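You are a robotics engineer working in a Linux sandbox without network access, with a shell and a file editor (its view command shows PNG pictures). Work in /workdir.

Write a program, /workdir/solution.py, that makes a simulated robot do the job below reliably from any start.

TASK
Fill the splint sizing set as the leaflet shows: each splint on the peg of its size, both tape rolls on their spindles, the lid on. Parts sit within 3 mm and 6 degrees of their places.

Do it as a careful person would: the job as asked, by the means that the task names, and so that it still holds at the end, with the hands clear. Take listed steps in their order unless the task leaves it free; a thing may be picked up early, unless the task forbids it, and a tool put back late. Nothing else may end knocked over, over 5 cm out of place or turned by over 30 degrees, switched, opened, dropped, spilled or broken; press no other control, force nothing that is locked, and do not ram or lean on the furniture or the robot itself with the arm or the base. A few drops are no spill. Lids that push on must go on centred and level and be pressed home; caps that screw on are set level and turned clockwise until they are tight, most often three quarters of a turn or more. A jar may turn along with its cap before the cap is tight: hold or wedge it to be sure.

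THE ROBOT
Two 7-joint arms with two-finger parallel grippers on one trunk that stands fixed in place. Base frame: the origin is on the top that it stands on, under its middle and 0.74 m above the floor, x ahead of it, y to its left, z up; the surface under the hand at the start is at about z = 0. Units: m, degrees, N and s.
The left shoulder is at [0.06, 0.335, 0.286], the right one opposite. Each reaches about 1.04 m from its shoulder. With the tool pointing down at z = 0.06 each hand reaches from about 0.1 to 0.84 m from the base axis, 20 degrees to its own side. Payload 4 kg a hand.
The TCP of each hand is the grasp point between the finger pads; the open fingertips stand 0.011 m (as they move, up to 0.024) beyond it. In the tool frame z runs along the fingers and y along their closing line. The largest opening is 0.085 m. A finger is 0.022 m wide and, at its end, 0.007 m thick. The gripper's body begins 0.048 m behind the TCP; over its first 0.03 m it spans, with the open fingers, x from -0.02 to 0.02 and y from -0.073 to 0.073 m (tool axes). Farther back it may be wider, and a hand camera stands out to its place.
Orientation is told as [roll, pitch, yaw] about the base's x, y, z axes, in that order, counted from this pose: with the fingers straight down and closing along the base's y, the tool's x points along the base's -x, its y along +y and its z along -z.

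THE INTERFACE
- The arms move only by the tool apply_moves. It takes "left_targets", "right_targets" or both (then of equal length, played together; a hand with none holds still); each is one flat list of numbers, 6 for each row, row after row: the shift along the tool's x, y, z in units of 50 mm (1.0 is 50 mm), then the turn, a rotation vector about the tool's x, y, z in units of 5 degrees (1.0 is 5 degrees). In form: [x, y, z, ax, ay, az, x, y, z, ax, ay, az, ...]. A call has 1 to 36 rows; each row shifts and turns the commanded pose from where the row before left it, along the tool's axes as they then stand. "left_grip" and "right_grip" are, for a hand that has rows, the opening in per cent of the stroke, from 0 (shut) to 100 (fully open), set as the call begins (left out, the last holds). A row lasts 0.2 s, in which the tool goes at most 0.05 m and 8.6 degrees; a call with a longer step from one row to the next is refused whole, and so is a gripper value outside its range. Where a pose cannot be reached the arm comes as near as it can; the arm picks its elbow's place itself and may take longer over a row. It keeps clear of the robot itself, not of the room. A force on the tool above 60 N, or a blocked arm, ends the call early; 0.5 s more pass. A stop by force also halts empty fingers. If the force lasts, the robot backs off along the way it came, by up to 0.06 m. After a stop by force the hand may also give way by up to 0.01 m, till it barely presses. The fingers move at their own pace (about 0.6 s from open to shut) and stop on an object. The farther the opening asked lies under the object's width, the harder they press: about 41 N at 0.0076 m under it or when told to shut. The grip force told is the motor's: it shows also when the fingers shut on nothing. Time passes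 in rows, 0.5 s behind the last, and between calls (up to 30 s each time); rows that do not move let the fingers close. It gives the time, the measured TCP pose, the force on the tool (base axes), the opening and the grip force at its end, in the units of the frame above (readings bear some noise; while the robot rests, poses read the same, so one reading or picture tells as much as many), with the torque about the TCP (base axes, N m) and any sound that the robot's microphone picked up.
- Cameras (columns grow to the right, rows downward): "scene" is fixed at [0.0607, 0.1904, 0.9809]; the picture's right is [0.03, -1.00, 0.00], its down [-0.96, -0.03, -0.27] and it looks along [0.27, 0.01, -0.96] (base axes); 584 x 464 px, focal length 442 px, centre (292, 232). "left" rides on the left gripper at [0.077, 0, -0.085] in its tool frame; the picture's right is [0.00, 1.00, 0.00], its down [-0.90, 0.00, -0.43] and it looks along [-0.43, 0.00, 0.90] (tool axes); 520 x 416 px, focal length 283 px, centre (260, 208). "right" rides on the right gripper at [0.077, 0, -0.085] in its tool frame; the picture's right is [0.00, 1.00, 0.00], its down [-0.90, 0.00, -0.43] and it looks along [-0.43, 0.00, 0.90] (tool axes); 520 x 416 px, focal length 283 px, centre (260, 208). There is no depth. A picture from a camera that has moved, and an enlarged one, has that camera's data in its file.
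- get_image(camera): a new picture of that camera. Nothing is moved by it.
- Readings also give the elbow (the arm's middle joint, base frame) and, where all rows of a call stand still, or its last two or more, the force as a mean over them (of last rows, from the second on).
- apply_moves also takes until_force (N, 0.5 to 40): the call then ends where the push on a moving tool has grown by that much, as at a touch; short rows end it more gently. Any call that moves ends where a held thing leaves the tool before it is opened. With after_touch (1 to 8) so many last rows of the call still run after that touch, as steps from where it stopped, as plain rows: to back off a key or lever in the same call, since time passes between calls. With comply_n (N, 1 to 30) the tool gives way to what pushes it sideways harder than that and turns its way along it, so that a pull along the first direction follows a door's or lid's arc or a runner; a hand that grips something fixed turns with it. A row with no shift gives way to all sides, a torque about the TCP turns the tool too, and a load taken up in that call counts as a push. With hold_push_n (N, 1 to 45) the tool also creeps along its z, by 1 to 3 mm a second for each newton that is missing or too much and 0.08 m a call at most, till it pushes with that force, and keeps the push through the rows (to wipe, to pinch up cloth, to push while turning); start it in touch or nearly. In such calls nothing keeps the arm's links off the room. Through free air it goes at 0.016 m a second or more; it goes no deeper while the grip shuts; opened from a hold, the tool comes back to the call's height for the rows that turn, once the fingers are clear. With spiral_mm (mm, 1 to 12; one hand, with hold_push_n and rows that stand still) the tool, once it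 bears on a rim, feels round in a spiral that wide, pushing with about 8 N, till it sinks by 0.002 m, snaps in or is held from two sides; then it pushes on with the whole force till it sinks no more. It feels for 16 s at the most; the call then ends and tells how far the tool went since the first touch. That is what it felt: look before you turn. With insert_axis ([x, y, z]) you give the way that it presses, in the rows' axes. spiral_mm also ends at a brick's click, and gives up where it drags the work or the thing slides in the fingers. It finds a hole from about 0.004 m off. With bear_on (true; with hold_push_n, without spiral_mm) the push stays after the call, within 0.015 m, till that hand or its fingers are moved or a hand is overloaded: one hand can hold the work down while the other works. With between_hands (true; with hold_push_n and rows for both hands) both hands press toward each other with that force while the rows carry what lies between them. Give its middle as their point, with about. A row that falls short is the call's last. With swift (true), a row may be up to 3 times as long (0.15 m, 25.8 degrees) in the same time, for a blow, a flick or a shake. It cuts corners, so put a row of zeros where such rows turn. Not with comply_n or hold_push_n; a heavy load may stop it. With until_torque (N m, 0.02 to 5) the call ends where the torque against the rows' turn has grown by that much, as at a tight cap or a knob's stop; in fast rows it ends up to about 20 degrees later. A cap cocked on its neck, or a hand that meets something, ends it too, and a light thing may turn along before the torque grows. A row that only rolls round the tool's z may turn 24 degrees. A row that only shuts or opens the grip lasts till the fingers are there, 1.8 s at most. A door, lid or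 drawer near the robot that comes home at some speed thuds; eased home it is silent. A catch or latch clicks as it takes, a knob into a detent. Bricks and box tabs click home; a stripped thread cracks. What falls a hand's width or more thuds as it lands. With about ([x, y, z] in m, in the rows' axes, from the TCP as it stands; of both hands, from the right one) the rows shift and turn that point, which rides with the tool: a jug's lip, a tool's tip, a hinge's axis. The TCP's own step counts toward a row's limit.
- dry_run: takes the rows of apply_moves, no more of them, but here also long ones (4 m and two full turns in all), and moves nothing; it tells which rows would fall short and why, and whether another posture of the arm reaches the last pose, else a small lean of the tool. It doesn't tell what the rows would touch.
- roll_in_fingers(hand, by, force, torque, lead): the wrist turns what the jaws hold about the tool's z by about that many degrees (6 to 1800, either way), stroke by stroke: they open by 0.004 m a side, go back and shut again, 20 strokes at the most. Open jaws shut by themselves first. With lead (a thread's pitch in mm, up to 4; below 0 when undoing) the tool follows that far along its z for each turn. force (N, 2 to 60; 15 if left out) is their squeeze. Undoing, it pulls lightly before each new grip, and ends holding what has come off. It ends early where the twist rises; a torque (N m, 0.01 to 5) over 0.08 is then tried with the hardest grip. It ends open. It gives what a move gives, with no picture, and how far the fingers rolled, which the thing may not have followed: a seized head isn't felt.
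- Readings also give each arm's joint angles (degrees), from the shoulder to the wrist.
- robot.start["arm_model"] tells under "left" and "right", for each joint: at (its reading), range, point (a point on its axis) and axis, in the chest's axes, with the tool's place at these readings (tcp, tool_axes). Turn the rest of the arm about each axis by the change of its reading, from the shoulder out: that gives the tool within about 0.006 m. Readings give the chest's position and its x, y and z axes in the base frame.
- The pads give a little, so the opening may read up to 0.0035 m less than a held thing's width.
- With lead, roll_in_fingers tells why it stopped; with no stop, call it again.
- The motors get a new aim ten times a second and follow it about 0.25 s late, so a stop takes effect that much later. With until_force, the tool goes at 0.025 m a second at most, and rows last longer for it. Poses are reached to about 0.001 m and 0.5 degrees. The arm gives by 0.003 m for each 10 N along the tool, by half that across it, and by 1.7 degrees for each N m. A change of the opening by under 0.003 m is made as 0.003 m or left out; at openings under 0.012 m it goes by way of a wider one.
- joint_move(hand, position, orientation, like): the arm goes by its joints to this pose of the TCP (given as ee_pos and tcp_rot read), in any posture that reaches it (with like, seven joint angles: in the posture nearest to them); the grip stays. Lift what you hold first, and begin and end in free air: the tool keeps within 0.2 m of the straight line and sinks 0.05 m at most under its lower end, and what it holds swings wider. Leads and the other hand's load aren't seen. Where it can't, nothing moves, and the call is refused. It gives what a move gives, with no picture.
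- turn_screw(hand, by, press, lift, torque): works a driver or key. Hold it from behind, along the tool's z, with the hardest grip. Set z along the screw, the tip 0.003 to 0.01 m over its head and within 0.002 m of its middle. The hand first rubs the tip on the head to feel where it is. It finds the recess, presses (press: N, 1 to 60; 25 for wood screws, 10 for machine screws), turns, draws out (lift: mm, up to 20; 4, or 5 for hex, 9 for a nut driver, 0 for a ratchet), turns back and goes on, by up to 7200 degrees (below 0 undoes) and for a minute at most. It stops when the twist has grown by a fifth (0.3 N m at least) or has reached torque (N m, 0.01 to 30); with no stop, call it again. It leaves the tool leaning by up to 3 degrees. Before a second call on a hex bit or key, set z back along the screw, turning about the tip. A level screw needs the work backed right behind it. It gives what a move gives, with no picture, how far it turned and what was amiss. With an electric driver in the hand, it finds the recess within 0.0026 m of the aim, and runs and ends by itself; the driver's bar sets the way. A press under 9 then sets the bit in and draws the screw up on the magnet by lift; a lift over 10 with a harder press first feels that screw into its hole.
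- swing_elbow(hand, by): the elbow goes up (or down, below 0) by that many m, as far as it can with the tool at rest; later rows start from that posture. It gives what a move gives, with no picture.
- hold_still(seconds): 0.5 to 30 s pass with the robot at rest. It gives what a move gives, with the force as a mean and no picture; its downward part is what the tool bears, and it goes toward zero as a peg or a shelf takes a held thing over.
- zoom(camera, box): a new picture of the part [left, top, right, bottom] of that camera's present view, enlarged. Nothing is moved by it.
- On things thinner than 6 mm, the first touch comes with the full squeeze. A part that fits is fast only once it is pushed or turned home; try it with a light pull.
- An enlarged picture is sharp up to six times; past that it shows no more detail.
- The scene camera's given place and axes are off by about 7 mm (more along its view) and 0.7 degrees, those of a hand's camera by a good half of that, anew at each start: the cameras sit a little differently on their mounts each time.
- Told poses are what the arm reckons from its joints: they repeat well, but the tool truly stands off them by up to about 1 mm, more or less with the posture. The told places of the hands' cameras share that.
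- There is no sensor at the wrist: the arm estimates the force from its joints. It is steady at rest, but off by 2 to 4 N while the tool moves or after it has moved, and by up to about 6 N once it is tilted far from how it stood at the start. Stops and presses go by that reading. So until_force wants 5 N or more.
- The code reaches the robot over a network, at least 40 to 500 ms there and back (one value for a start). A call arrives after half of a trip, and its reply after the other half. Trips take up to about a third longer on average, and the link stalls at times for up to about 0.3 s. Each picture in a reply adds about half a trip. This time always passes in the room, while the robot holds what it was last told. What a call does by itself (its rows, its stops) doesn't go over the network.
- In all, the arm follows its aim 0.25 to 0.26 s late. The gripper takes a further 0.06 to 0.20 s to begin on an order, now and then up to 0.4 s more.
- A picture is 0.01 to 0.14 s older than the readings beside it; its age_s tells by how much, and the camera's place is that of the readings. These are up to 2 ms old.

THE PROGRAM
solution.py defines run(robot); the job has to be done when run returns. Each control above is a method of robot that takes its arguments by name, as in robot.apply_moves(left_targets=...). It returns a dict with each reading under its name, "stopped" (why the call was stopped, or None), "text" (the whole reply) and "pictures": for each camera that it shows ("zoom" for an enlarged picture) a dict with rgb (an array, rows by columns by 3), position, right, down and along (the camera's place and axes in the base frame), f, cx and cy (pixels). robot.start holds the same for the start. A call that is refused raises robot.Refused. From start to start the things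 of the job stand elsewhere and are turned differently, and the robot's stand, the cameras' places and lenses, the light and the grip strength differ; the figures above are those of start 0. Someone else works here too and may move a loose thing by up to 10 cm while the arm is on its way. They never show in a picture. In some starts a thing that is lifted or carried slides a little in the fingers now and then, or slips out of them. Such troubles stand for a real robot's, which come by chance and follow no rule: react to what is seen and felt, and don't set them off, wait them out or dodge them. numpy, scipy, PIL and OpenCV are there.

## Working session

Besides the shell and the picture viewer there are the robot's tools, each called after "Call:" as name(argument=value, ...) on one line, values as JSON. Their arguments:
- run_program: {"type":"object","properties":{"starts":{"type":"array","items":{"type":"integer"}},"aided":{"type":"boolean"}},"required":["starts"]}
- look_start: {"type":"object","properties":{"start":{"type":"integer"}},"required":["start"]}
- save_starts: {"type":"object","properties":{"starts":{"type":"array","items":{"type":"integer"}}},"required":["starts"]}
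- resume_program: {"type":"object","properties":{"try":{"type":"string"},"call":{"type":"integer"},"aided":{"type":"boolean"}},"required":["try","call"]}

Start 0 reads:
t: 0.0
left_ee_pos: [0.4178, 0.5133, 0.318]
left_tcp_rot: [0.0, 0.0, 0.0]
left_force: [0.0, 0.0, 0.0]
left_moment: [0.0, 0.0, 0.0]
left_gripper_width: 0.0851
left_grasp_force: 0.0
left_joint angles: [0.8, 14.2, 36.5, 90.4, -8.6, 78.2, -143.4]
left_elbow: [0.167, 0.3351, 0.6929]
right_ee_pos: [0.3741, 0.0435, 0.3397]
right_tcp_rot: [0.0, -0.2, 0.0]
right_force: [0.0, 0.0, 0.0]
right_moment: [0.0, 0.0, 0.0]
right_gripper_width: 0.0851
right_grasp_force: 0.2
right_joint angles: [52.9, 24.3, 5.0, 69.4, -1.9, 86.3, 131.8]
right_elbow: [0.1689, -0.1948, 0.6688]
chest position: [-0.0, 0.0001, 0.2859]
chest axes: [[1.0, 0.0002, 0.0], [-0.0002, 1.0, 0.0], [0.0, 0.0, 1.0]]
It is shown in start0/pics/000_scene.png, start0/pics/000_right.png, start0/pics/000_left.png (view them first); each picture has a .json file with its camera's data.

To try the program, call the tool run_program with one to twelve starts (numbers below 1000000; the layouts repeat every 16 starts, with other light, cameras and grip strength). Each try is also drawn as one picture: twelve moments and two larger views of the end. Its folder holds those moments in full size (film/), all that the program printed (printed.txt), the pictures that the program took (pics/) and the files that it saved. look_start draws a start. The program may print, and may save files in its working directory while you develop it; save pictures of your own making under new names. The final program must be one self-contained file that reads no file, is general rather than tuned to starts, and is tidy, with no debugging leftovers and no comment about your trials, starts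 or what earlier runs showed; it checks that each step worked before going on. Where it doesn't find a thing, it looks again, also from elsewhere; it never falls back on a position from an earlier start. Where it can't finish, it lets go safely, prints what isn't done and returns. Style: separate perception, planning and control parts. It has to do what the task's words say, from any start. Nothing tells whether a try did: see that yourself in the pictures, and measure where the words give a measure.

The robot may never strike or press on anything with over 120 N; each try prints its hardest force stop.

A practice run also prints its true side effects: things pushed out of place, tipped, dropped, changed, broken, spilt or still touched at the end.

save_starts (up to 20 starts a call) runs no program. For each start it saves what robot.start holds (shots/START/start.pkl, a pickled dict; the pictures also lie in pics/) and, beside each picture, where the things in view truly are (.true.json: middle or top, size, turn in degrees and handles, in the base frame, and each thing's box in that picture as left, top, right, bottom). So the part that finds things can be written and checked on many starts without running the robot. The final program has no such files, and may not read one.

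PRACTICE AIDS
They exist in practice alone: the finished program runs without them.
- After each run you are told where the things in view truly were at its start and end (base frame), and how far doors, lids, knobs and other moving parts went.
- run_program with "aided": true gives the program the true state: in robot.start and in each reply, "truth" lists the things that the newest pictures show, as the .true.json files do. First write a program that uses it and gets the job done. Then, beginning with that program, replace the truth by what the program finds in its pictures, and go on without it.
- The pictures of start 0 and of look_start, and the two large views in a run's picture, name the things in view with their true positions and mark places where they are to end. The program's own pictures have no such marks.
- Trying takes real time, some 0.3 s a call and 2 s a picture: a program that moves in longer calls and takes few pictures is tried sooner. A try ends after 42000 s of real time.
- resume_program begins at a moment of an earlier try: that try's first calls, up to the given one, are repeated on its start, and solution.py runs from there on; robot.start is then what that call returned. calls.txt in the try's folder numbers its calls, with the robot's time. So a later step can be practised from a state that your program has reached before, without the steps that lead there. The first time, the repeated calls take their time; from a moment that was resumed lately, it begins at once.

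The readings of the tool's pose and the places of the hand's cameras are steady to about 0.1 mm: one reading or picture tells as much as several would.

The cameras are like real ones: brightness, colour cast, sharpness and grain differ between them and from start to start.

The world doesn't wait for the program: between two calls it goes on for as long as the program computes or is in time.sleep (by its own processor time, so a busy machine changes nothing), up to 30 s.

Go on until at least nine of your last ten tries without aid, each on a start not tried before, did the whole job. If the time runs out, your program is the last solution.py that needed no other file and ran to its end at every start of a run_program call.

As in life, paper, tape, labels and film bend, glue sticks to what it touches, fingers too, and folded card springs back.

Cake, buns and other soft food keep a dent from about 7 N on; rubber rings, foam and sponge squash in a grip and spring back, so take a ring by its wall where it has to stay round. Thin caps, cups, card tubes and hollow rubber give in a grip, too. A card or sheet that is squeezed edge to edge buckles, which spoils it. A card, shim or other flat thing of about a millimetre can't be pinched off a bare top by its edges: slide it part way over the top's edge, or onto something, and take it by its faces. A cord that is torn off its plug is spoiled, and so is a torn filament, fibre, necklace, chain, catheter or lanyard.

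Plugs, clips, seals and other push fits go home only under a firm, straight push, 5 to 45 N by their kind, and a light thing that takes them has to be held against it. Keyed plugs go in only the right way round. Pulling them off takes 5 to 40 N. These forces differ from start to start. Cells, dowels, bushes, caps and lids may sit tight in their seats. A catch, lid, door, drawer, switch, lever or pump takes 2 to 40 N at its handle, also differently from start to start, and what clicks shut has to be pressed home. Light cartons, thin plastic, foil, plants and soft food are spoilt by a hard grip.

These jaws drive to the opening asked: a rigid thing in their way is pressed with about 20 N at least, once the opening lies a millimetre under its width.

```bash
cd /workdir; ls -laR . | head -60; cat start0/pics/*.json; nproc; free -g; python3 -V
```

```text
.:
total 16
drwxr-xr-x  4 agent agent 4096 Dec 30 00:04 .
drwxr-xr-x 22 root  root  4096 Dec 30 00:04 ..
drwxr-xr-x  2 agent agent 4096 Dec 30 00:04 pics
drwxr-xr-x  3 agent agent 4096 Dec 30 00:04 start0

./pics:
total 8
drwxr-xr-x 2 agent agent 4096 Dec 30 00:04 .
drwxr-xr-x 4 agent agent 4096 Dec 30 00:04 ..

./start0:
total 12
drwxr-xr-x 3 agent agent 4096 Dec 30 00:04 .
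drwxr-xr-x 4 agent agent 4096 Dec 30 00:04 ..
drwxr-xr-x 2 agent agent 4096 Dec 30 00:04 pics

./start0/pics:
total 1020
drwxr-xr-x 2 agent agent   4096 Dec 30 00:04 .
drwxr-xr-x 3 agent agent   4096 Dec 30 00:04 ..
-rw-r--r-- 1 agent agent    192 Jan  1  1970 000_left.json
-rw-r--r-- 1 agent agent 345417 Jan  1  1970 000_left.png
-rw-r--r-- 1 agent agent    195 Jan  1  1970 000_right.json
-rw-r--r-- 1 agent agent 299251 Jan  1  1970 000_right.png
-rw-r--r-- 1 agent agent    195 Jan  1  1970 000_scene.json
-rw-r--r-- 1 agent agent 370040 Jan  1  1970 000_scene.png
{"position": [0.3402, 0.5134, 0.4031], "right": [0.0001, 1.0, -0.0], "down": [0.9023, -0.0001, 0.431], "along": [0.431, -0.0001, -0.9023], "f": 283.0, "cx": 260.0, "cy": 208.0, "age_s": 0.053}{"position": [0.2965, 0.0428, 0.4245], "right": [0.001, 1.0, -0.0004], "down": [0.9011, -0.0008, 0.4337], "along": [0.4337, -0.0007, -0.9011], "f": 283.0, "cx": 260.0, "cy": 208.0, "age_s": 0.03}{"position": [0.0607, 0.1904, 0.9809], "right": [0.0332, -0.9994, 0.0], "down": [-0.9614, -0.032, -0.2732], "along": [0.273, 0.0091, -0.962], "f": 441.6, "cx": 292.0, "cy": 232.0, "age_s": 0.046}2
               total        used        free      shared  buff/cache   available
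Mem:               3           0           3           0           0           3
Swap:              0           0           0
Python 3.13.15
```

View /workdir/start0/pics/000_scene.png

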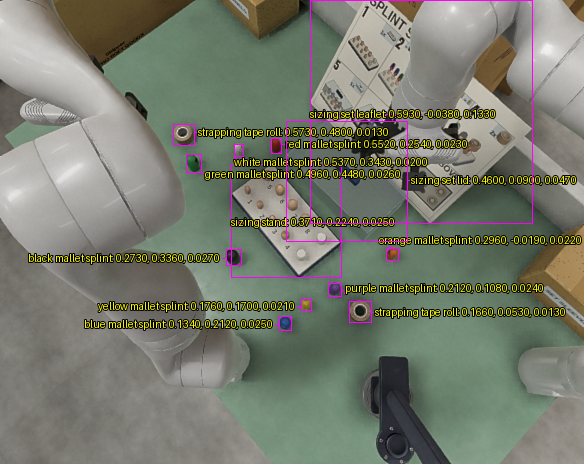

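View /workdir/start0/pics/000_right.png

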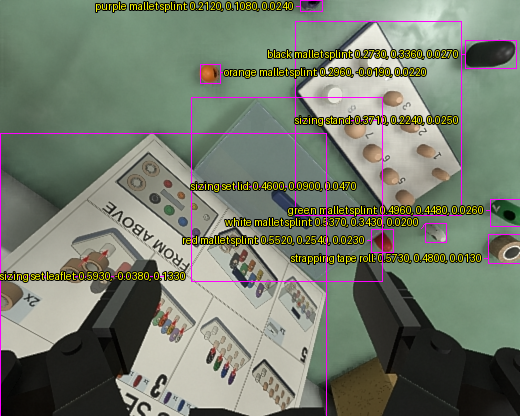

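View /workdir/start0/pics/000_left.png

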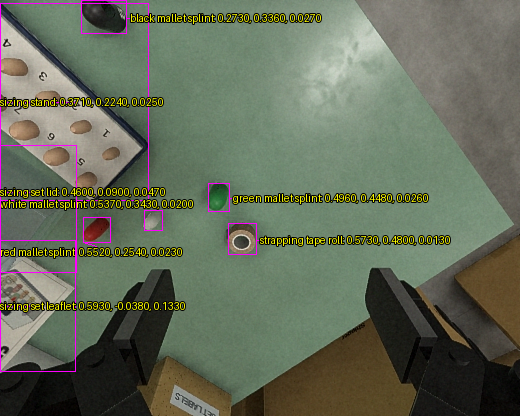

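Call:
save_starts(starts=[0,1,2,3,4,5,6,7,8,9,10,11,12,13,14,15])

```text
shots/0: start.pkl, pics/000_scene.true.json, pics/000_right.true.json, pics/000_left.true.json
shots/1: start.pkl, pics/000_scene.true.json, pics/000_right.true.json, pics/000_left.true.json
shots/2: start.pkl, pics/000_scene.true.json, pics/000_right.true.json, pics/000_left.true.json
shots/3: start.pkl, pics/000_scene.true.json, pics/000_right.true.json, pics/000_left.true.json
shots/4: start.pkl, pics/000_scene.true.json, pics/000_right.true.json, pics/000_left.true.json
shots/5: start.pkl, pics/000_scene.true.json, pics/000_right.true.json, pics/000_left.true.json
shots/6: start.pkl, pics/000_scene.true.json, pics/000_right.true.json, pics/000_left.true.json
shots/7: start.pkl, pics/000_scene.true.json, pics/000_right.true.json, pics/000_left.true.json
shots/8: start.pkl, pics/000_scene.true.json, pics/000_right.true.json, pics/000_left.true.json
shots/9: start.pkl, pics/000_scene.true.json, pics/000_right.true.json, pics/000_left.true.json
shots/10: start.pkl, pics/000_scene.true.json, pics/000_right.true.json, pics/000_left.true.json
shots/11: start.pkl, pics/000_scene.true.json, pics/000_right.true.json, pics/000_left.true.json
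shots/12: start.pkl, pics/000_scene.true.json, pics/000_right.true.json, pics/000_left.true.json
shots/13: start.pkl, pics/000_scene.true.json, pics/000_right.true.json, pics/000_left.true.json
shots/14: start.pkl, pics/000_scene.true.json, pics/000_right.true.json, pics/000_left.true.json
shots/15: start.pkl, pics/000_scene.true.json, pics/000_right.true.json, pics/000_left.true.json
```

Call:
look_start(start=1)

```text
t: 0.0
left_ee_pos: [0.3813, 0.5667, 0.3531]
left_tcp_rot: [0.0, 0.0, 0.0]
left_force: [0.0, 0.0, 0.0]
left_moment: [0.0, 0.0, 0.0]
left_gripper_width: 0.0852
left_grasp_force: 0.0
left_joint angles: [-15.7, 12.2, 26.7, 85.2, -5.5, 83.9, -137.6]
left_elbow: [0.1459, 0.361, 0.6971]
right_ee_pos: [0.3713, 0.058, 0.3468]
right_tcp_rot: [0.0, -0.1, 0.1]
right_force: [0.0, 0.0, 0.0]
right_moment: [0.0, 0.0, 0.0]
right_gripper_width: 0.0852
right_grasp_force: 0.1
right_joint angles: [55.6, 25.7, 7.7, 66.0, -3.2, 88.5, 131.5]
right_elbow: [0.1679, -0.1819, 0.6649]
chest position: [0.0, -0.0, 0.2858]
chest axes: [[1.0, 0.0002, 0.0], [-0.0002, 1.0, 0.0], [0.0, 0.0, 1.0]]
pictures: runs/002_start1/pics/000_scene.png, runs/002_start1/pics/000_right.png, runs/002_start1/pics/000_left.png
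```

```bash
cd /workdir; ls shots/0 shots/0/pics; cat shots/0/pics/000_scene.true.json; echo; python3 -c "
import pickle
s=pickle.load(open('shots/0/start.pkl','rb'))
for k,v in s.items():
    if k=='pictures':
        for c,p in v.items(): print(c,{a:(b if a!='rgb' else b.shape) for a,b in p.items()})
    else: print(k,repr(v))
"; pip list 2>/dev/null
```

```text
shots/0:
pics
start.pkl

shots/0/pics:
000_left.json
000_left.png
000_left.true.json
000_right.json
000_right.png
000_right.true.json
000_scene.json
000_scene.png
000_scene.true.json
{"time_s": 0.0, "things": [{"name": "sizing stand", "centre": [0.371, 0.224, 0.025], "size": [0.256, 0.128, 0.05], "yaw": -139.0, "tilt": 0, "foot_top_z": [0.0, 0.05], "box": [231, 164, 341, 277]}, {"name": "white mallet splint", "centre": [0.537, 0.343, 0.02], "size": [0.019, 0.019, 0.039], "yaw": 27.0, "tilt": 0, "foot_top_z": [0.0, 0.039], "box": [234, 144, 243, 156]}, {"name": "yellow mallet splint", "centre": [0.176, 0.17, 0.021], "size": [0.02, 0.02, 0.041], "yaw": -171.0, "tilt": 0, "foot_top_z": [0.0, 0.041], "box": [301, 299, 311, 310]}, {"name": "orange mallet splint", "centre": [0.296, -0.019, 0.022], "size": [0.022, 0.022, 0.044], "yaw": -175.0, "tilt": 0, "foot_top_z": [0.0, 0.044], "box": [386, 248, 398, 260]}, {"name": "red mallet splint", "centre": [0.552, 0.254, 0.023], "size": [0.023, 0.023, 0.046], "yaw": 103.0, "tilt": 0, "foot_top_z": [0.0, 0.046], "box": [271, 138, 281, 153]}, {"name": "purple mallet splint", "centre": [0.212, 0.108, 0.024], "size": [0.025, 0.025, 0.048], "yaw": 89.0, "tilt": 0, "foot_top_z": [0.0, 0.048], "box": [328, 283, 341, 296]}, {"name": "blue mallet splint", "centre": [0.134, 0.212, 0.025], "size": [0.027, 0.027, 0.05], "yaw": -102.0, "tilt": 0, "foot_top_z": [0.0, 0.05], "box": [279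, 316, 291, 330]}, {"name": "green mallet splint", "centre": [0.496, 0.448, 0.026], "size": [0.028, 0.028, 0.052], "yaw": -7.0, "tilt": 0, "foot_top_z": [0.0, 0.052], "box": [186, 154, 201, 172]}, {"name": "black mallet splint", "centre": [0.273, 0.336, 0.027], "size": [0.03, 0.03, 0.054], "yaw": -164.0, "tilt": 0, "foot_top_z": [0.0, 0.054], "box": [226, 249, 241, 265]}, {"name": "strapping tape roll", "centre": [0.573, 0.48, 0.013], "size": [0.044, 0.044, 0.025], "yaw": 120.0, "tilt": 0, "foot_top_z": [0.0, 0.025], "box": [173, 124, 194, 145]}, {"name": "strapping tape roll", "centre": [0.166, 0.053, 0.013], "size": [0.044, 0.044, 0.025], "yaw": 64.0, "tilt": 0, "foot_top_z": [0.0, 0.025], "box": [349, 301, 371, 322]}, {"name": "sizing set lid", "centre": [0.46, 0.09, 0.047], "size": [0.256, 0.128, 0.093], "yaw": -134.0, "tilt": 0, "foot_top_z": [0.0, 0.093], "box": [286, 121, 407, 241]}, {"name": "sizing set leaflet", "centre": [0.593, -0.038, 0.133], "size": [0.42, 0.193, 0.265], "yaw": -137.0, "tilt": 0, "foot_top_z": [0.0, 0.265], "box": [310, 0, 532, 223]}]}
stopped None
text 't: 0.0\nleft_ee_pos: [0.4178, 0.5133, 0.318]\nleft_tcp_rot: [0.0, 0.0, 0.0]\nleft_force: [0.0, 0.0, 0.0]\nleft_moment: [0.0, 0.0, 0.0]\nleft_gripper_width: 0.0851\nleft_grasp_force: 0.0\nleft_joint angles: [0.8, 14.2, 36.5, 90.4, -8.6, 78.2, -143.4]\nleft_elbow: [0.167, 0.3351, 0.6929]\nright_ee_pos: [0.3741, 0.0435, 0.3397]\nright_tcp_rot: [0.0, -0.2, 0.0]\nright_force: [0.0, 0.0, 0.0]\nright_moment: [0.0, 0.0, 0.0]\nright_gripper_width: 0.0851\nright_grasp_force: 0.2\nright_joint angles: [52.9, 24.3, 5.0, 69.4, -1.9, 86.3, 131.8]\nright_elbow: [0.1689, -0.1948, 0.6688]\nchest position: [-0.0, 0.0001, 0.2859]\nchest axes: [[1.0, 0.0002, 0.0], [-0.0002, 1.0, 0.0], [0.0, 0.0, 1.0]]'
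t 0.0
left_ee_pos [0.4178, 0.5133, 0.318]
left_tcp_rot [0.0, 0.0, 0.0]
left_force [0.0, 0.0, 0.0]
left_moment [0.0, 0.0, 0.0]
left_gripper_width 0.0851
left_grasp_force 0.0
left_joint angles [0.8, 14.2, 36.5, 90.4, -8.6, 78.2, -143.4]
left_elbow [0.167, 0.3351, 0.6929]
right_ee_pos [0.3741, 0.0435, 0.3397]
right_tcp_rot [0.0, -0.2, 0.0]
right_force [0.0, 0.0, 0.0]
right_moment [0.0, 0.0, 0.0]
right_gripper_width 0.0851
right_grasp_force 0.2
right_joint angles [52.9, 24.3, 5.0, 69.4, -1.9, 86.3, 131.8]
right_elbow [0.1689, -0.1948, 0.6688]
chest position [-0.0, 0.0001, 0.2859]
chest axes [[1.0, 0.0002, 0.0], [-0.0002, 1.0, 0.0], [0.0, 0.0, 1.0]]
scene {'position': array([0.0607, 0.1904, 0.9809]), 'right': array([ 0.0332, -0.9994,  0.    ]), 'down': array([-0.9614, -0.032 , -0.2732]), 'along': array([ 0.273 ,  0.0091, -0.962 ]), 'f': 441.6, 'cx': 292.0, 'cy': 232.0, 'age_s': 0.046, 'rgb': (464, 584, 3)}
right {'position': array([0.2965, 0.0428, 0.4245]), 'right': array([ 1.e-03,  1.e+00, -4.e-04]), 'down': array([ 9.011e-01, -8.000e-04,  4.337e-01]), 'along': array([ 4.337e-01, -7.000e-04, -9.011e-01]), 'f': 283.0, 'cx': 260.0, 'cy': 208.0, 'age_s': 0.03, 'rgb': (416, 520, 3)}
left {'position': array([0.3402, 0.5134, 0.4031]), 'right': array([ 1.e-04,  1.e+00, -0.e+00]), 'down': array([ 9.023e-01, -1.000e-04,  4.310e-01]), 'along': array([ 4.310e-01, -1.000e-04, -9.023e-01]), 'f': 283.0, 'cx': 260.0, 'cy': 208.0, 'age_s': 0.053, 'rgb': (416, 520, 3)}
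arm_model {'left': {'at': [0.85, 14.21, 36.55, 90.44, -8.58, 78.19, -143.37], 'range': [[-175.0, 175.0], [-126.0, 126.0], [-175.0, 175.0], [2.0, 145.0], [-175.0, 175.0], [-117.0, 117.0], [-175.0, 175.0]], 'point': [[0.06, 0.33, -0.1283], [0.0601, 0.3354, 0.0], [0.1118, 0.341, 0.204], [0.1671, 0.335, 0.407], [0.3344, 0.4516, 0.3634], [0.4177, 0.5133, 0.3417], [0.4178, 0.5132, 0.1743]], 'axis': [[0.0, 0.0, -1.0], [0.0148, 0.9999, 0.0], [0.2455, -0.0036, 0.9694], [-0.5653, 0.8118, 0.1462], [0.7856, 0.5839, -0.2046], [-0.5965, 0.8026, 0.0001], [-0.0001, 0.0001, -1.0]], 'slides': [False, False, False, False, False, False, False], 'tcp': [0.4178, 0.5132, 0.0322], 'tool_axes': [[-1.0, 0.0002, 0.0001], [0.0002, 1.0, 0.0001], [-0.0001, 0.0001, -1.0]]}, 'right': {'at': [52.9, 24.27, 5.03, 69.39, -1.95, 86.32, 131.76], 'range': [[-175.0, 175.0], [-126.0, 126.0], [-175.0, 175.0], [2.0, 145.0], [-175.0, 175.0], [-117.0, 117.0], [-175.0, 175.0]], 'point': [[0.06, -0.33, -0.1283], [0.0643, -0.3332, 0.0], [0.1215, -0.2681, 0.1918], [0.1689, -0.1949, 0.3834], [0.3029, -0.0357, 0.3702], [0.3733, 0.0432, 0.3636], [0.3736, 0.0433, 0.1961]], 'axis': [[0.0, 0.0, 1.0], [-0.7976, 0.6032, 0.0], [-0.2479, -0.3278, -0.9117], [-0.7462, 0.6647, -0.0361], [-0.6655, -0.7438, 0.0623], [-0.7453, 0.6667, -0.0022], [-0.0028, 0.0001, 1.0]], 'slides': [False, False, False, False, False, False, False], 'tcp': [0.374, 0.0433, 0.0541], 'tool_axes': [[-1.0, 0.001, -0.0028], [0.001, 1.0, -0.0001], [0.0028, -0.0001, -1.0]]}}
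```

View /workdir/runs/002_start1/pics/000_scene.png

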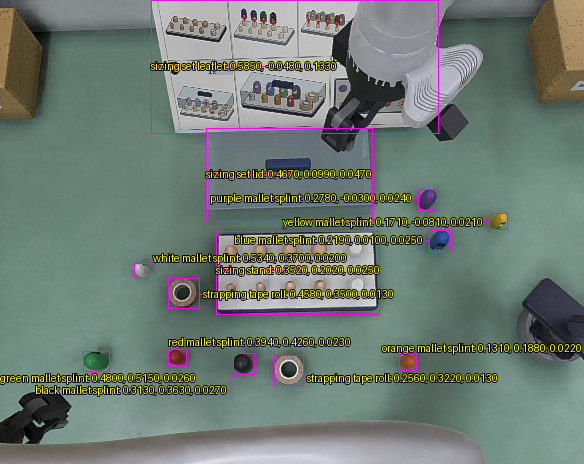

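```bash
cd /workdir; cat > mont.py <<'E'
import sys
from PIL import Image
def mont(files,out,cols,scale=1):
    ims=[Image.open(f).convert('RGB') for f in files]
    w=max(i.width for i in ims);h=max(i.height for i in ims)
    w=int(w*scale);h=int(h*scale)
    M=Image.new('RGB',(w*cols,h*((len(ims)+cols-1)//cols)))
    for k,i in enumerate(ims):
        M.paste(i.resize((int(i.width*scale),int(i.height*scale)),Image.LANCZOS),(w*(k%cols),h*(k//cols)))
    M.save(out)
if __name__=='__main__':
    mont(sys.argv[4:],sys.argv[1],int(sys.argv[2]),float(sys.argv[3]))
E
mkdir -p v; python3 mont.py v/a.png 3 1 shots/{0,1,2,3,4,5,6,7,8}/pics/000_scene.png; python3 mont.py v/b.png 3 1 shots/{9,10,11,12,13,14,15}/pics/000_scene.png
python3 - <<'E'
import json,pickle,numpy as np
for s in range(16):
    S=pickle.load(open(f'shots/{s}/start.pkl','rb'))
    T={}
    for c in ['scene','left','right']:
        for t in json.load(open(f'shots/{s}/pics/000_{c}.true.json'))['things']:
            T[(t['name'],tuple(t['centre']))]=t
    p=S['pictures']['scene']
    print(s,'cam',p['position'],p['along'],p['f'],p['rgb'].shape,'L',S['left_ee_pos'],'R',S['right_ee_pos'],S['pictures']['left']['f'],S['pictures']['right']['f'])
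    print('   ',' | '.join(f"{t['name'].replace(' mallet splint','').replace('sizing ','').replace('strapping ','')} {t['centre'][:2]} {t['yaw']:.0f}"+(f" {t['size']}" if s<3 or 'stand' in t['name'] else '')+(' TILT' if t['tilt'] else '') for t in T.values()))
E
```

```text
0 cam [0.0607 0.1904 0.9809] [ 0.273   0.0091 -0.962 ] 441.6 (464, 584, 3) L [0.4178, 0.5133, 0.318] R [0.3741, 0.0435, 0.3397] 283.0 283.0
    stand [0.371, 0.224] -139 [0.256, 0.128, 0.05] | white [0.537, 0.343] 27 [0.019, 0.019, 0.039] | yellow [0.176, 0.17] -171 [0.02, 0.02, 0.041] | orange [0.296, -0.019] -175 [0.022, 0.022, 0.044] | red [0.552, 0.254] 103 [0.023, 0.023, 0.046] | purple [0.212, 0.108] 89 [0.025, 0.025, 0.048] | blue [0.134, 0.212] -102 [0.027, 0.027, 0.05] | green [0.496, 0.448] -7 [0.028, 0.028, 0.052] | black [0.273, 0.336] -164 [0.03, 0.03, 0.054] | tape roll [0.573, 0.48] 120 [0.044, 0.044, 0.025] | tape roll [0.166, 0.053] 64 [0.044, 0.044, 0.025] | set lid [0.46, 0.09] -134 [0.256, 0.128, 0.093] | set leaflet [0.593, -0.038] -137 [0.42, 0.193, 0.265]
1 cam [0.2229 0.3448 1.0213] [ 0.1655 -0.176  -0.9704] 637.4 (464, 584, 3) L [0.3813, 0.5667, 0.3531] R [0.3713, 0.058, 0.3468] 283.0 283.0
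    stand [0.352, 0.202] -136 [0.256, 0.128, 0.05] | white [0.534, 0.37] 12 [0.019, 0.019, 0.039] | yellow [0.171, -0.081] -123 [0.02, 0.02, 0.041] | orange [0.131, 0.188] -45 [0.022, 0.022, 0.044] | red [0.394, 0.426] 146 [0.023, 0.023, 0.046] | purple [0.278, -0.03] -79 [0.025, 0.025, 0.048] | blue [0.219, 0.01] -142 [0.027, 0.027, 0.05] | green [0.48, 0.515] 30 [0.028, 0.028, 0.052] | black [0.313, 0.363] 67 [0.03, 0.03, 0.054] | tape roll [0.458, 0.35] 155 [0.044, 0.044, 0.025] | tape roll [0.256, 0.322] 74 [0.044, 0.044, 0.025] | set lid [0.467, 0.099] -135 [0.256, 0.128, 0.093] | set leaflet [0.585, -0.048] -135 [0.42, 0.193, 0.265]
2 cam [0.1664 0.2842 0.9985] [ 0.1376 -0.1257 -0.9825] 513.9 (464, 584, 3) L [0.4319, 0.49, 0.3508] R [0.3728, 0.0532, 0.3383] 283.0 283.0
    stand [0.325, 0.267] 0 [0.256, 0.128, 0.05] | white [0.545, 0.361] 2 [0.019, 0.019, 0.039] | yellow [0.077, 0.044] 175 [0.02, 0.02, 0.041] | orange [0.132, -0.026] 51 [0.022, 0.022, 0.044] | red [0.544, 0.302] -53 [0.023, 0.023, 0.046] | purple [0.188, 0.145] 52 [0.025, 0.025, 0.048] | blue [0.227, 0.045] -130 [0.027, 0.027, 0.05] | green [0.616, 0.252] -163 [0.028, 0.028, 0.052] | black [0.472, 0.474] 26 [0.03, 0.03, 0.054] | tape roll [0.639, 0.317] 63 [0.044, 0.044, 0.025] | tape roll [0.143, 0.065] -13 [0.044, 0.044, 0.025] | set lid [0.467, 0.099] -135 [0.256, 0.128, 0.093] | set leaflet [0.579, -0.042] -135 [0.42, 0.193, 0.265]
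3 cam [ 0.0537 -0.141   1.0094] [ 0.1776 -0.0125 -0.984 ] 403.8 (464, 584, 3) L [0.5397, 0.0638, 0.3425] R [0.4994, -0.3832, 0.2943] 283.0 283.0
    stand [0.214, -0.056] -43 [0.256, 0.128, 0.05] | white [0.05, 0.196] 129 | yellow [0.328, -0.311] 66 | orange [0.47, -0.062] 30 | red [0.291, -0.225] -70 | purple [0.373, -0.174] 132 | blue [0.256, -0.269] 119 | green [-0.012, 0.138] 96 | black [0.039, -0.113] -101 | tape roll [0.047, 0.101] -106 | tape roll [0.176, -0.253] -127 | set lid [0.332, 0.042] -46 | set leaflet [0.5, 0.13] -46
4 cam [0.077  0.1302 0.9722] [ 0.2376  0.0604 -0.9695] 493.2 (464, 584, 3) L [0.4382, 0.4558, 0.2624] R [0.374, 0.0421, 0.2948] 283.0 283.0
    stand [0.355, 0.211] -135 [0.256, 0.128, 0.05] | white [0.512, 0.311] 78 | yellow [0.251, 0.091] 131 | orange [0.156, 0.032] -22 | red [0.239, 0.41] -121 | purple [0.21, 0.22] -51 | blue [0.145, 0.181] 170 | green [0.651, 0.237] -98 | black [0.31, 0.388] 7 | tape roll [0.463, 0.359] -55 | tape roll [0.259, 0.332] 179 | set lid [0.467, 0.099] -135 | set leaflet [0.588, -0.04] -133
5 cam [0.4728 0.5168 0.9619] [-0.0834 -0.3    -0.9503] 565.4 (464, 584, 3) L [0.4144, 0.6235, 0.264] R [0.374, 0.0388, 0.2736] 283.0 283.0
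    stand [0.37, 0.218] -135 [0.256, 0.128, 0.05] | white [0.655, 0.236] -147 | yellow [0.219, 0.078] 2 | orange [0.347, 0.007] -93 | red [0.508, 0.36] 1 | purple [0.068, 0.056] -103 | blue [0.308, 0.327] 27 | green [0.516, 0.451] 53 | black [0.355, 0.528] 33 | tape roll [0.586, 0.287] 125 | tape roll [0.221, 0.236] -56 | set lid [0.492, 0.125] -133 | set leaflet [0.618, -0.012] -137
6 cam [0.041  0.1972 1.0289] [ 0.2761  0.0617 -0.9591] 555.6 (464, 584, 3) L [0.4612, 0.5551, 0.2532] R [0.3718, 0.0587, 0.2503] 283.0 283.0
    stand [0.31, 0.19] -131 [0.256, 0.128, 0.05] | white [0.562, 0.513] 35 | yellow [0.114, 0.119] 42 | orange [0.165, 0.255] 73 | red [0.474, 0.408] -70 | purple [0.333, -0.105] -144 | blue [0.195, 0.06] -149 | green [0.38, 0.47] 93 | black [0.445, 0.356] 162 | tape roll [0.29, 0.377] 77 | tape roll [0.25, -0.004] 5 | set lid [0.547, 0.181] -135 | set leaflet [0.569, -0.065] -136
7 cam [0.617  1.0591 0.6144] [-0.3869 -0.7402 -0.5499] 540.7 (464, 584, 3) L [0.3925, 0.5288, 0.3019] R [0.3757, 0.0213, 0.2655] 283.0 283.0
    stand [0.325, 0.27] -137 [0.256, 0.128, 0.05] | white [0.548, 0.357] 28 | yellow [0.168, 0.339] -27 | orange [0.039, 0.115] -159 | red [0.552, 0.561] -179 | purple [0.093, 0.216] -75 | blue [0.263, -0.035] -86 | green [0.511, 0.467] 20 | black [0.601, 0.375] -171 | tape roll [0.189, 0.44] 63 | tape roll [0.209, 0.029] -5 | set lid [0.434, 0.14] -139 | set leaflet [0.546, -0.02] -137
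8 cam [0.0534 0.2216 0.9747] [ 0.2616 -0.0717 -0.9625] 444.7 (464, 584, 3) L [0.4065, 0.4178, 0.3458] R [0.3754, 0.0181, 0.2885] 283.0 283.0
    stand [0.367, 0.232] -137 [0.256, 0.128, 0.05] | white [0.57, 0.272] -145 | yellow [0.115, 0.04] -5 | orange [0.254, 0.016] -175 | red [0.424, 0.519] -139 | purple [0.285, 0.056] 12 | blue [0.155, 0.093] 5 | green [0.61, 0.304] 168 | black [0.352, 0.378] -1 | tape roll [0.553, 0.355] 168 | tape roll [0.201, -0.092] 50 | set lid [0.463, 0.117] -135 | set leaflet [0.609, -0.027] -133
9 cam [0.3786 0.5756 1.0056] [-0.0561 -0.3396 -0.9389] 478.0 (464, 584, 3) L [0.4205, 0.624, 0.2859] R [0.3739, 0.0384, 0.3225] 283.0 283.0
    stand [0.279, 0.314] -57 [0.256, 0.128, 0.05] | white [0.488, 0.359] -21 | yellow [0.315, -0.036] 120 | orange [0.084, 0.041] 73 | red [0.424, 0.391] 128 | purple [0.14, 0.208] 13 | blue [0.123, -0.005] -155 | green [0.613, 0.241] -87 | black [0.55, 0.543] 60 | tape roll [0.546, 0.288] 81 | tape roll [0.217, 0.156] -18 | set lid [0.413, 0.114] -138 | set leaflet [0.599, -0.023] -135
10 cam [0.046  0.1554 0.9789] [ 0.2628 -0.0192 -0.9647] 518.8 (464, 584, 3) L [0.4655, 0.4946, 0.28] R [0.3737, 0.0379, 0.3156] 283.0 283.0
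    stand [0.336, 0.299] 158 [0.256, 0.128, 0.05] | white [0.62, 0.475] -175 | yellow [0.088, 0.103] -139 | orange [0.244, 0.098] 43 | red [0.558, 0.293] 30 | purple [0.178, 0.026] 160 | blue [0.18, -0.043] 9 | green [0.591, 0.249] 128 | black [0.412, 0.457] -46 | tape roll [0.497, 0.419] 97 | tape roll [0.256, -0.025] -161 | set lid [0.466, 0.112] -134 | set leaflet [0.546, -0.083] -133
11 cam [0.6764 0.955  1.0832] [-0.2721 -0.5739 -0.7724] 625.2 (464, 584, 3) L [0.4535, 0.6011, 0.2985] R [0.3751, 0.0206, 0.3463] 283.0 283.0
    stand [0.244, 0.2] 151 [0.256, 0.128, 0.05] | white [0.378, 0.593] 92 | yellow [0.34, 0.343] 34 | orange [0.215, 0.047] 145 | red [0.396, 0.278] -18 | purple [0.248, -0.032] -43 | blue [0.151, -0.064] 13 | green [0.606, 0.345] 15 | black [0.459, 0.475] 148 | tape roll [0.455, 0.348] 166 | tape roll [0.319, -0.08] -114 | set lid [0.486, 0.113] -133 | set leaflet [0.592, -0.038] -135
12 cam [0.3245 0.2537 1.0491] [ 0.1092 -0.1785 -0.9779] 540.7 (464, 584, 3) L [0.3576, 0.2892, 0.3475] R [0.375, -0.0324, 0.2968] 283.0 283.0
    stand [0.35, 0.188] 64 [0.256, 0.128, 0.05] | white [0.572, 0.069] 161 | yellow [0.192, 0.238] -24 | orange [0.19, 0.032] 13 | red [0.583, -0.106] -112 | purple [0.041, -0.082] -98 | blue [0.222, -0.013] -169 | green [0.505, 0.057] 168 | black [0.701, 0.112] 94 | tape roll [0.633, 0.145] -91 | tape roll [0.127, 0.002] 17 | set lid [0.35, -0.11] 180 | set leaflet [0.356, -0.294] 178
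13 cam [-0.1481  0.1232  1.2852] [ 0.3937  0.1385 -0.9087] 637.4 (464, 584, 3) L [0.4277, 0.5197, 0.2809] R [0.3762, 0.0122, 0.2731] 283.0 283.0
    stand [0.335, 0.204] -134 [0.256, 0.128, 0.05] | white [0.52, 0.27] 151 | yellow [0.119, 0.212] -117 | orange [0.176, 0.285] 43 | red [0.416, 0.395] 95 | purple [0.2, 0.066] -68 | blue [0.271, 0.349] 67 | green [0.596, 0.242] -146 | black [0.531, 0.536] 3 | tape roll [0.629, 0.332] -31 | tape roll [0.156, -0.008] 118 | set lid [0.459, 0.11] -135 | set leaflet [0.595, -0.031] -134
14 cam [0.6434 1.2835 0.7897] [-0.2738 -0.8183 -0.5053] 637.4 (464, 584, 3) L [0.4606, 0.4252, 0.2461] R [0.3761, 0.0038, 0.297] 283.0 283.0
    stand [0.366, 0.222] -132 [0.256, 0.128, 0.05] | white [0.299, 0.296] 39 | yellow [0.206, 0.091] -144 | orange [0.308, -0.054] -127 | red [0.578, 0.391] 142 | purple [0.146, 0.204] -64 | blue [0.217, -0.04] 107 | green [0.686, 0.243] -172 | black [0.591, 0.301] -24 | tape roll [0.227, 0.352] -33 | tape roll [0.237, -0.103] -143 | set lid [0.482, 0.115] -134 | set leaflet [0.593, -0.027] -135
15 cam [0.8444 1.9874 1.2145] [-0.2577 -0.8237 -0.505 ] 637.4 (464, 584, 3) L [0.483, 0.5343, 0.2662] R [0.372, 0.0578, 0.2818] 283.0 283.0
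    stand [0.332, 0.254] -135 [0.256, 0.128, 0.05] | white [0.34, 0.418] 34 | yellow [0.101, 0.158] 108 | orange [0.139, 0.106] -144 | red [0.532, 0.318] -147 | purple [0.22, 0.408] 134 | blue [0.112, 0.052] -82 | green [0.502, 0.27] -47 | black [0.327, 0.49] 77 | tape roll [0.585, 0.284] -81 | tape roll [0.125, 0.254] -123 | set lid [0.406, 0.115] -137 | set leaflet [0.587, 0.036] -136
```

View /workdir/v/a.png

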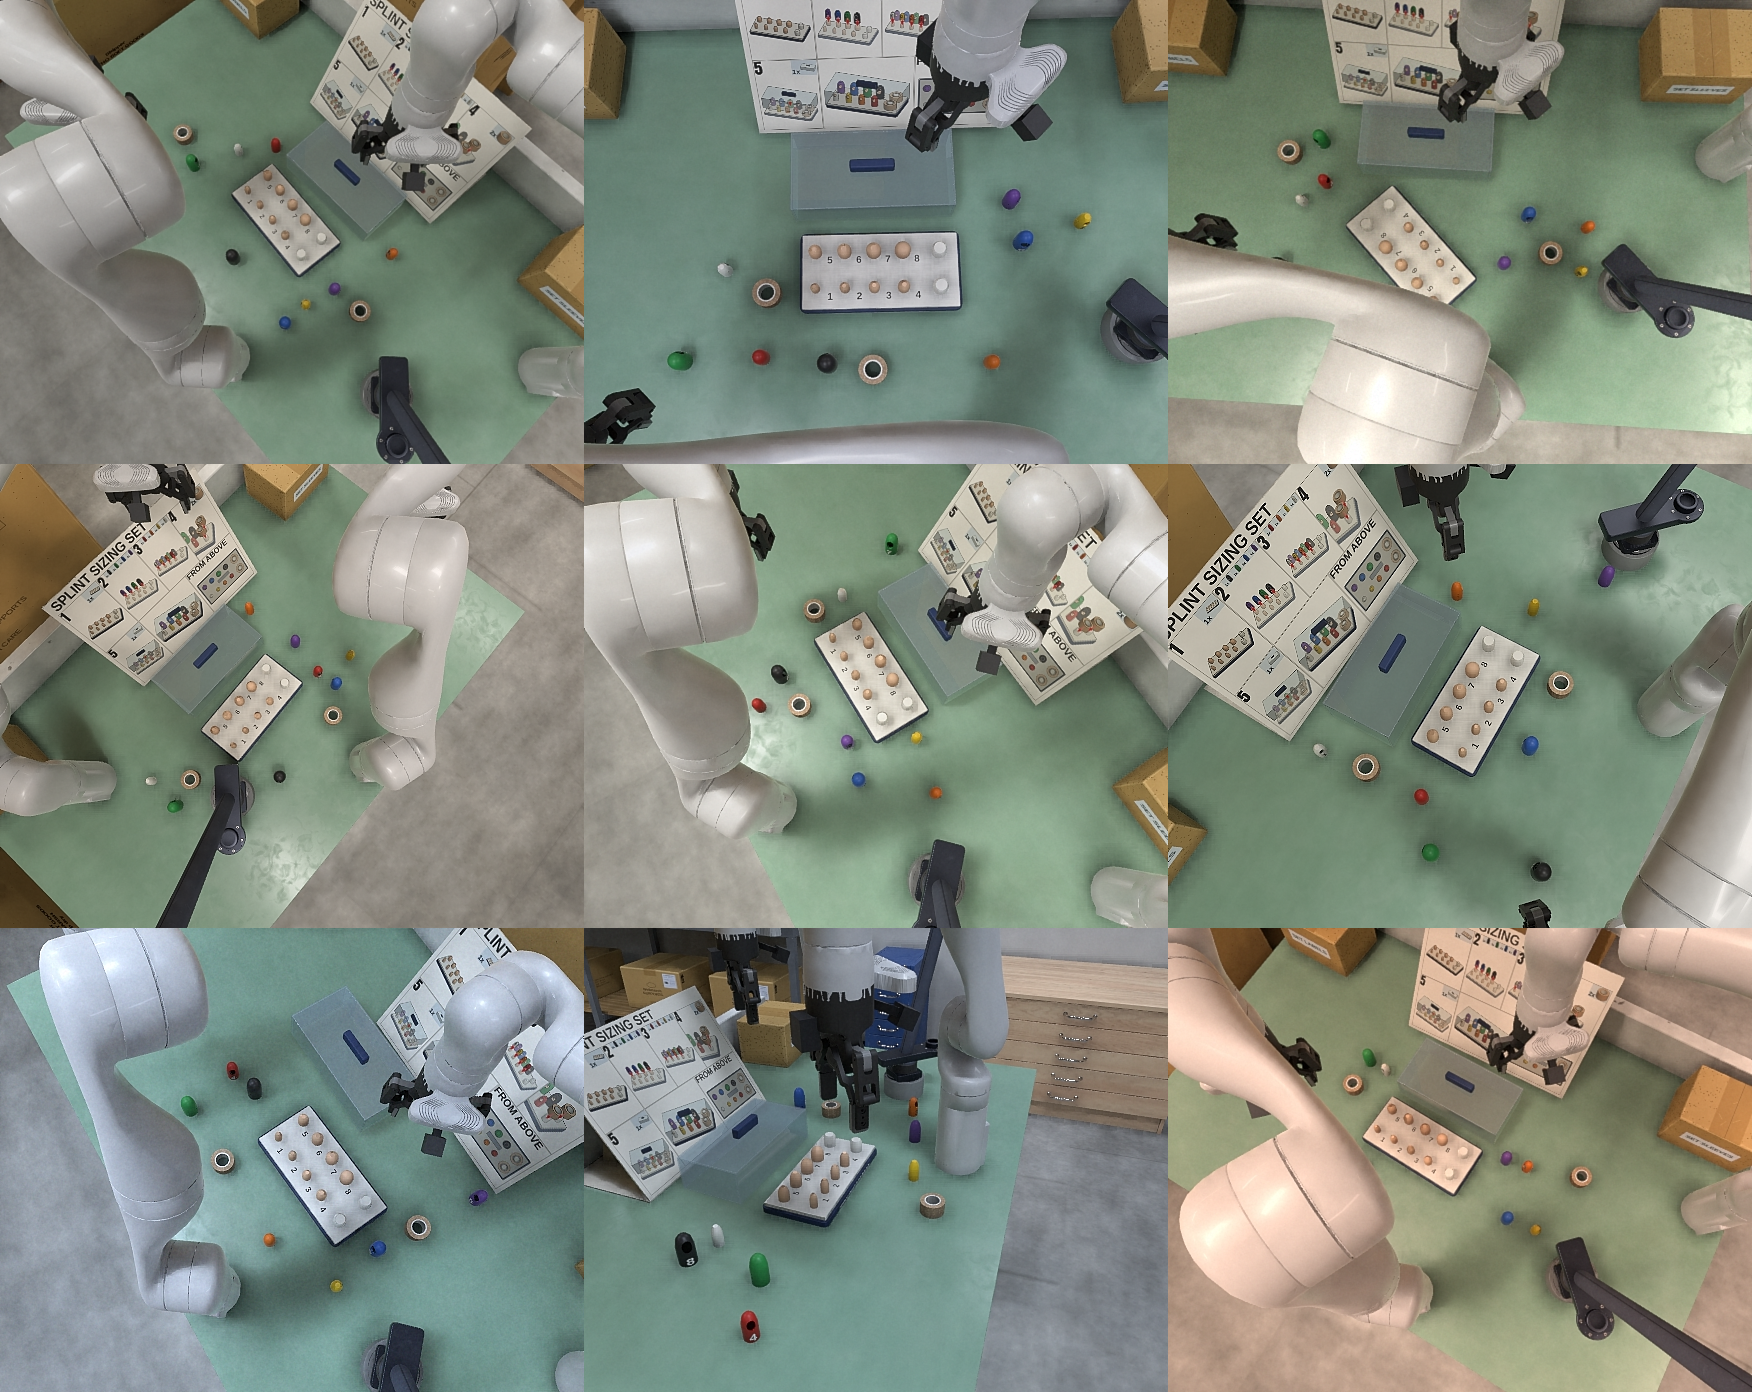

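View /workdir/v/b.png

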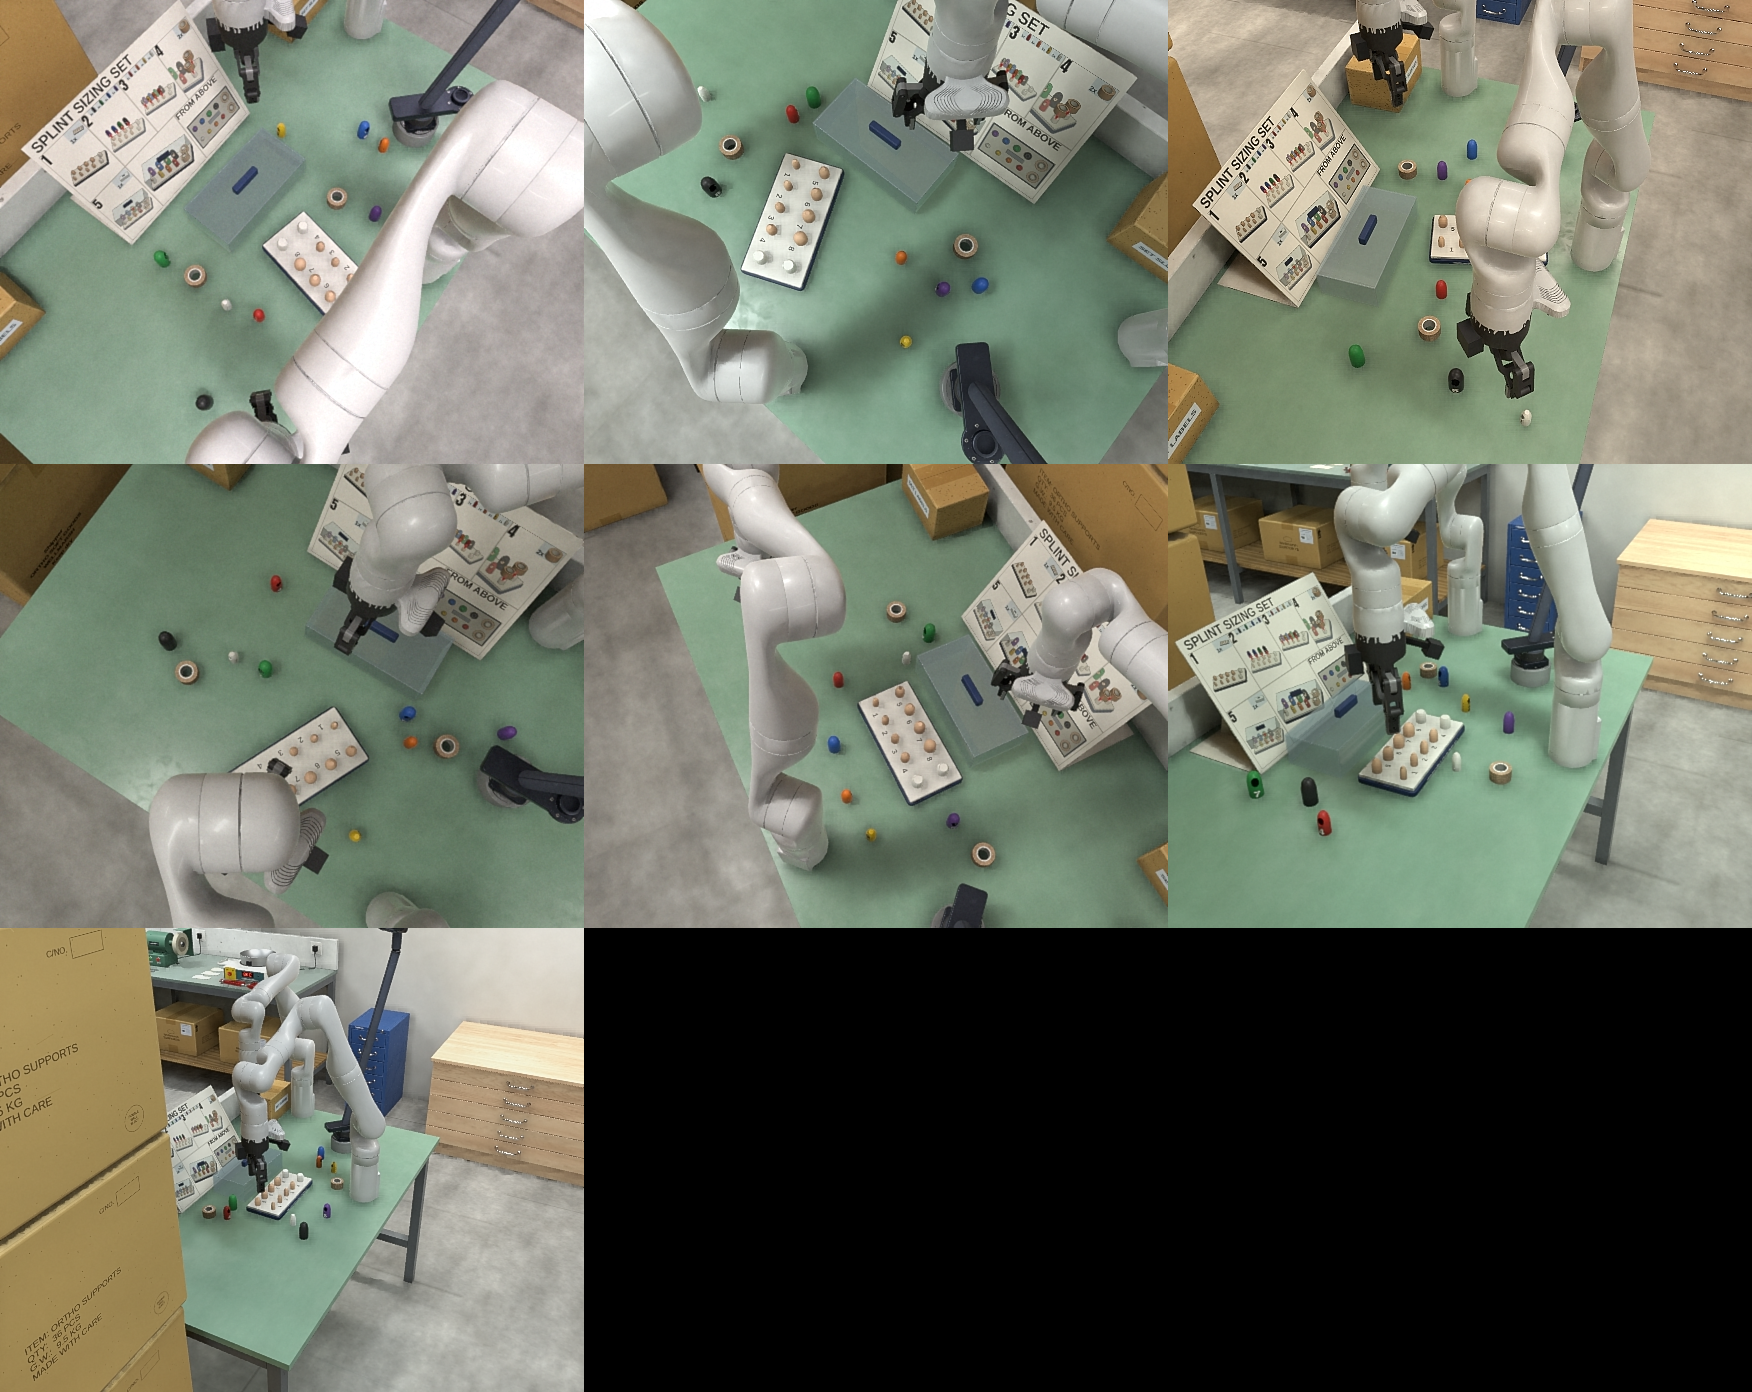

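```bash
cd /workdir; cat > solution.py <<'E'
from PIL import Image
def run(robot):
    def z(cam,box,name):
        r=robot.zoom(camera=cam,box=box)
        p=r['pictures']['zoom']
        print(name,{k:(v if k!='rgb' else v.shape) for k,v in p.items()})
        print(r['text'])
        Image.fromarray(p['rgb']).save(name+'.png')
    z('scene',[0,0,260,280],'all')
    z('scene',[0,120,130,230],'p1')
    z('scene',[60,70,170,170],'p2')
    z('scene',[110,20,220,120],'p3')
    z('scene',[130,0,230,80],'p4')
    z('scene',[70,190,170,280],'p5')
    z('scene',[110,130,210,220],'p6')
    z('scene',[160,60,260,160],'p7')
    z('scene',[230,150,380,320],'stand')
E
```

```text
(no output)
```

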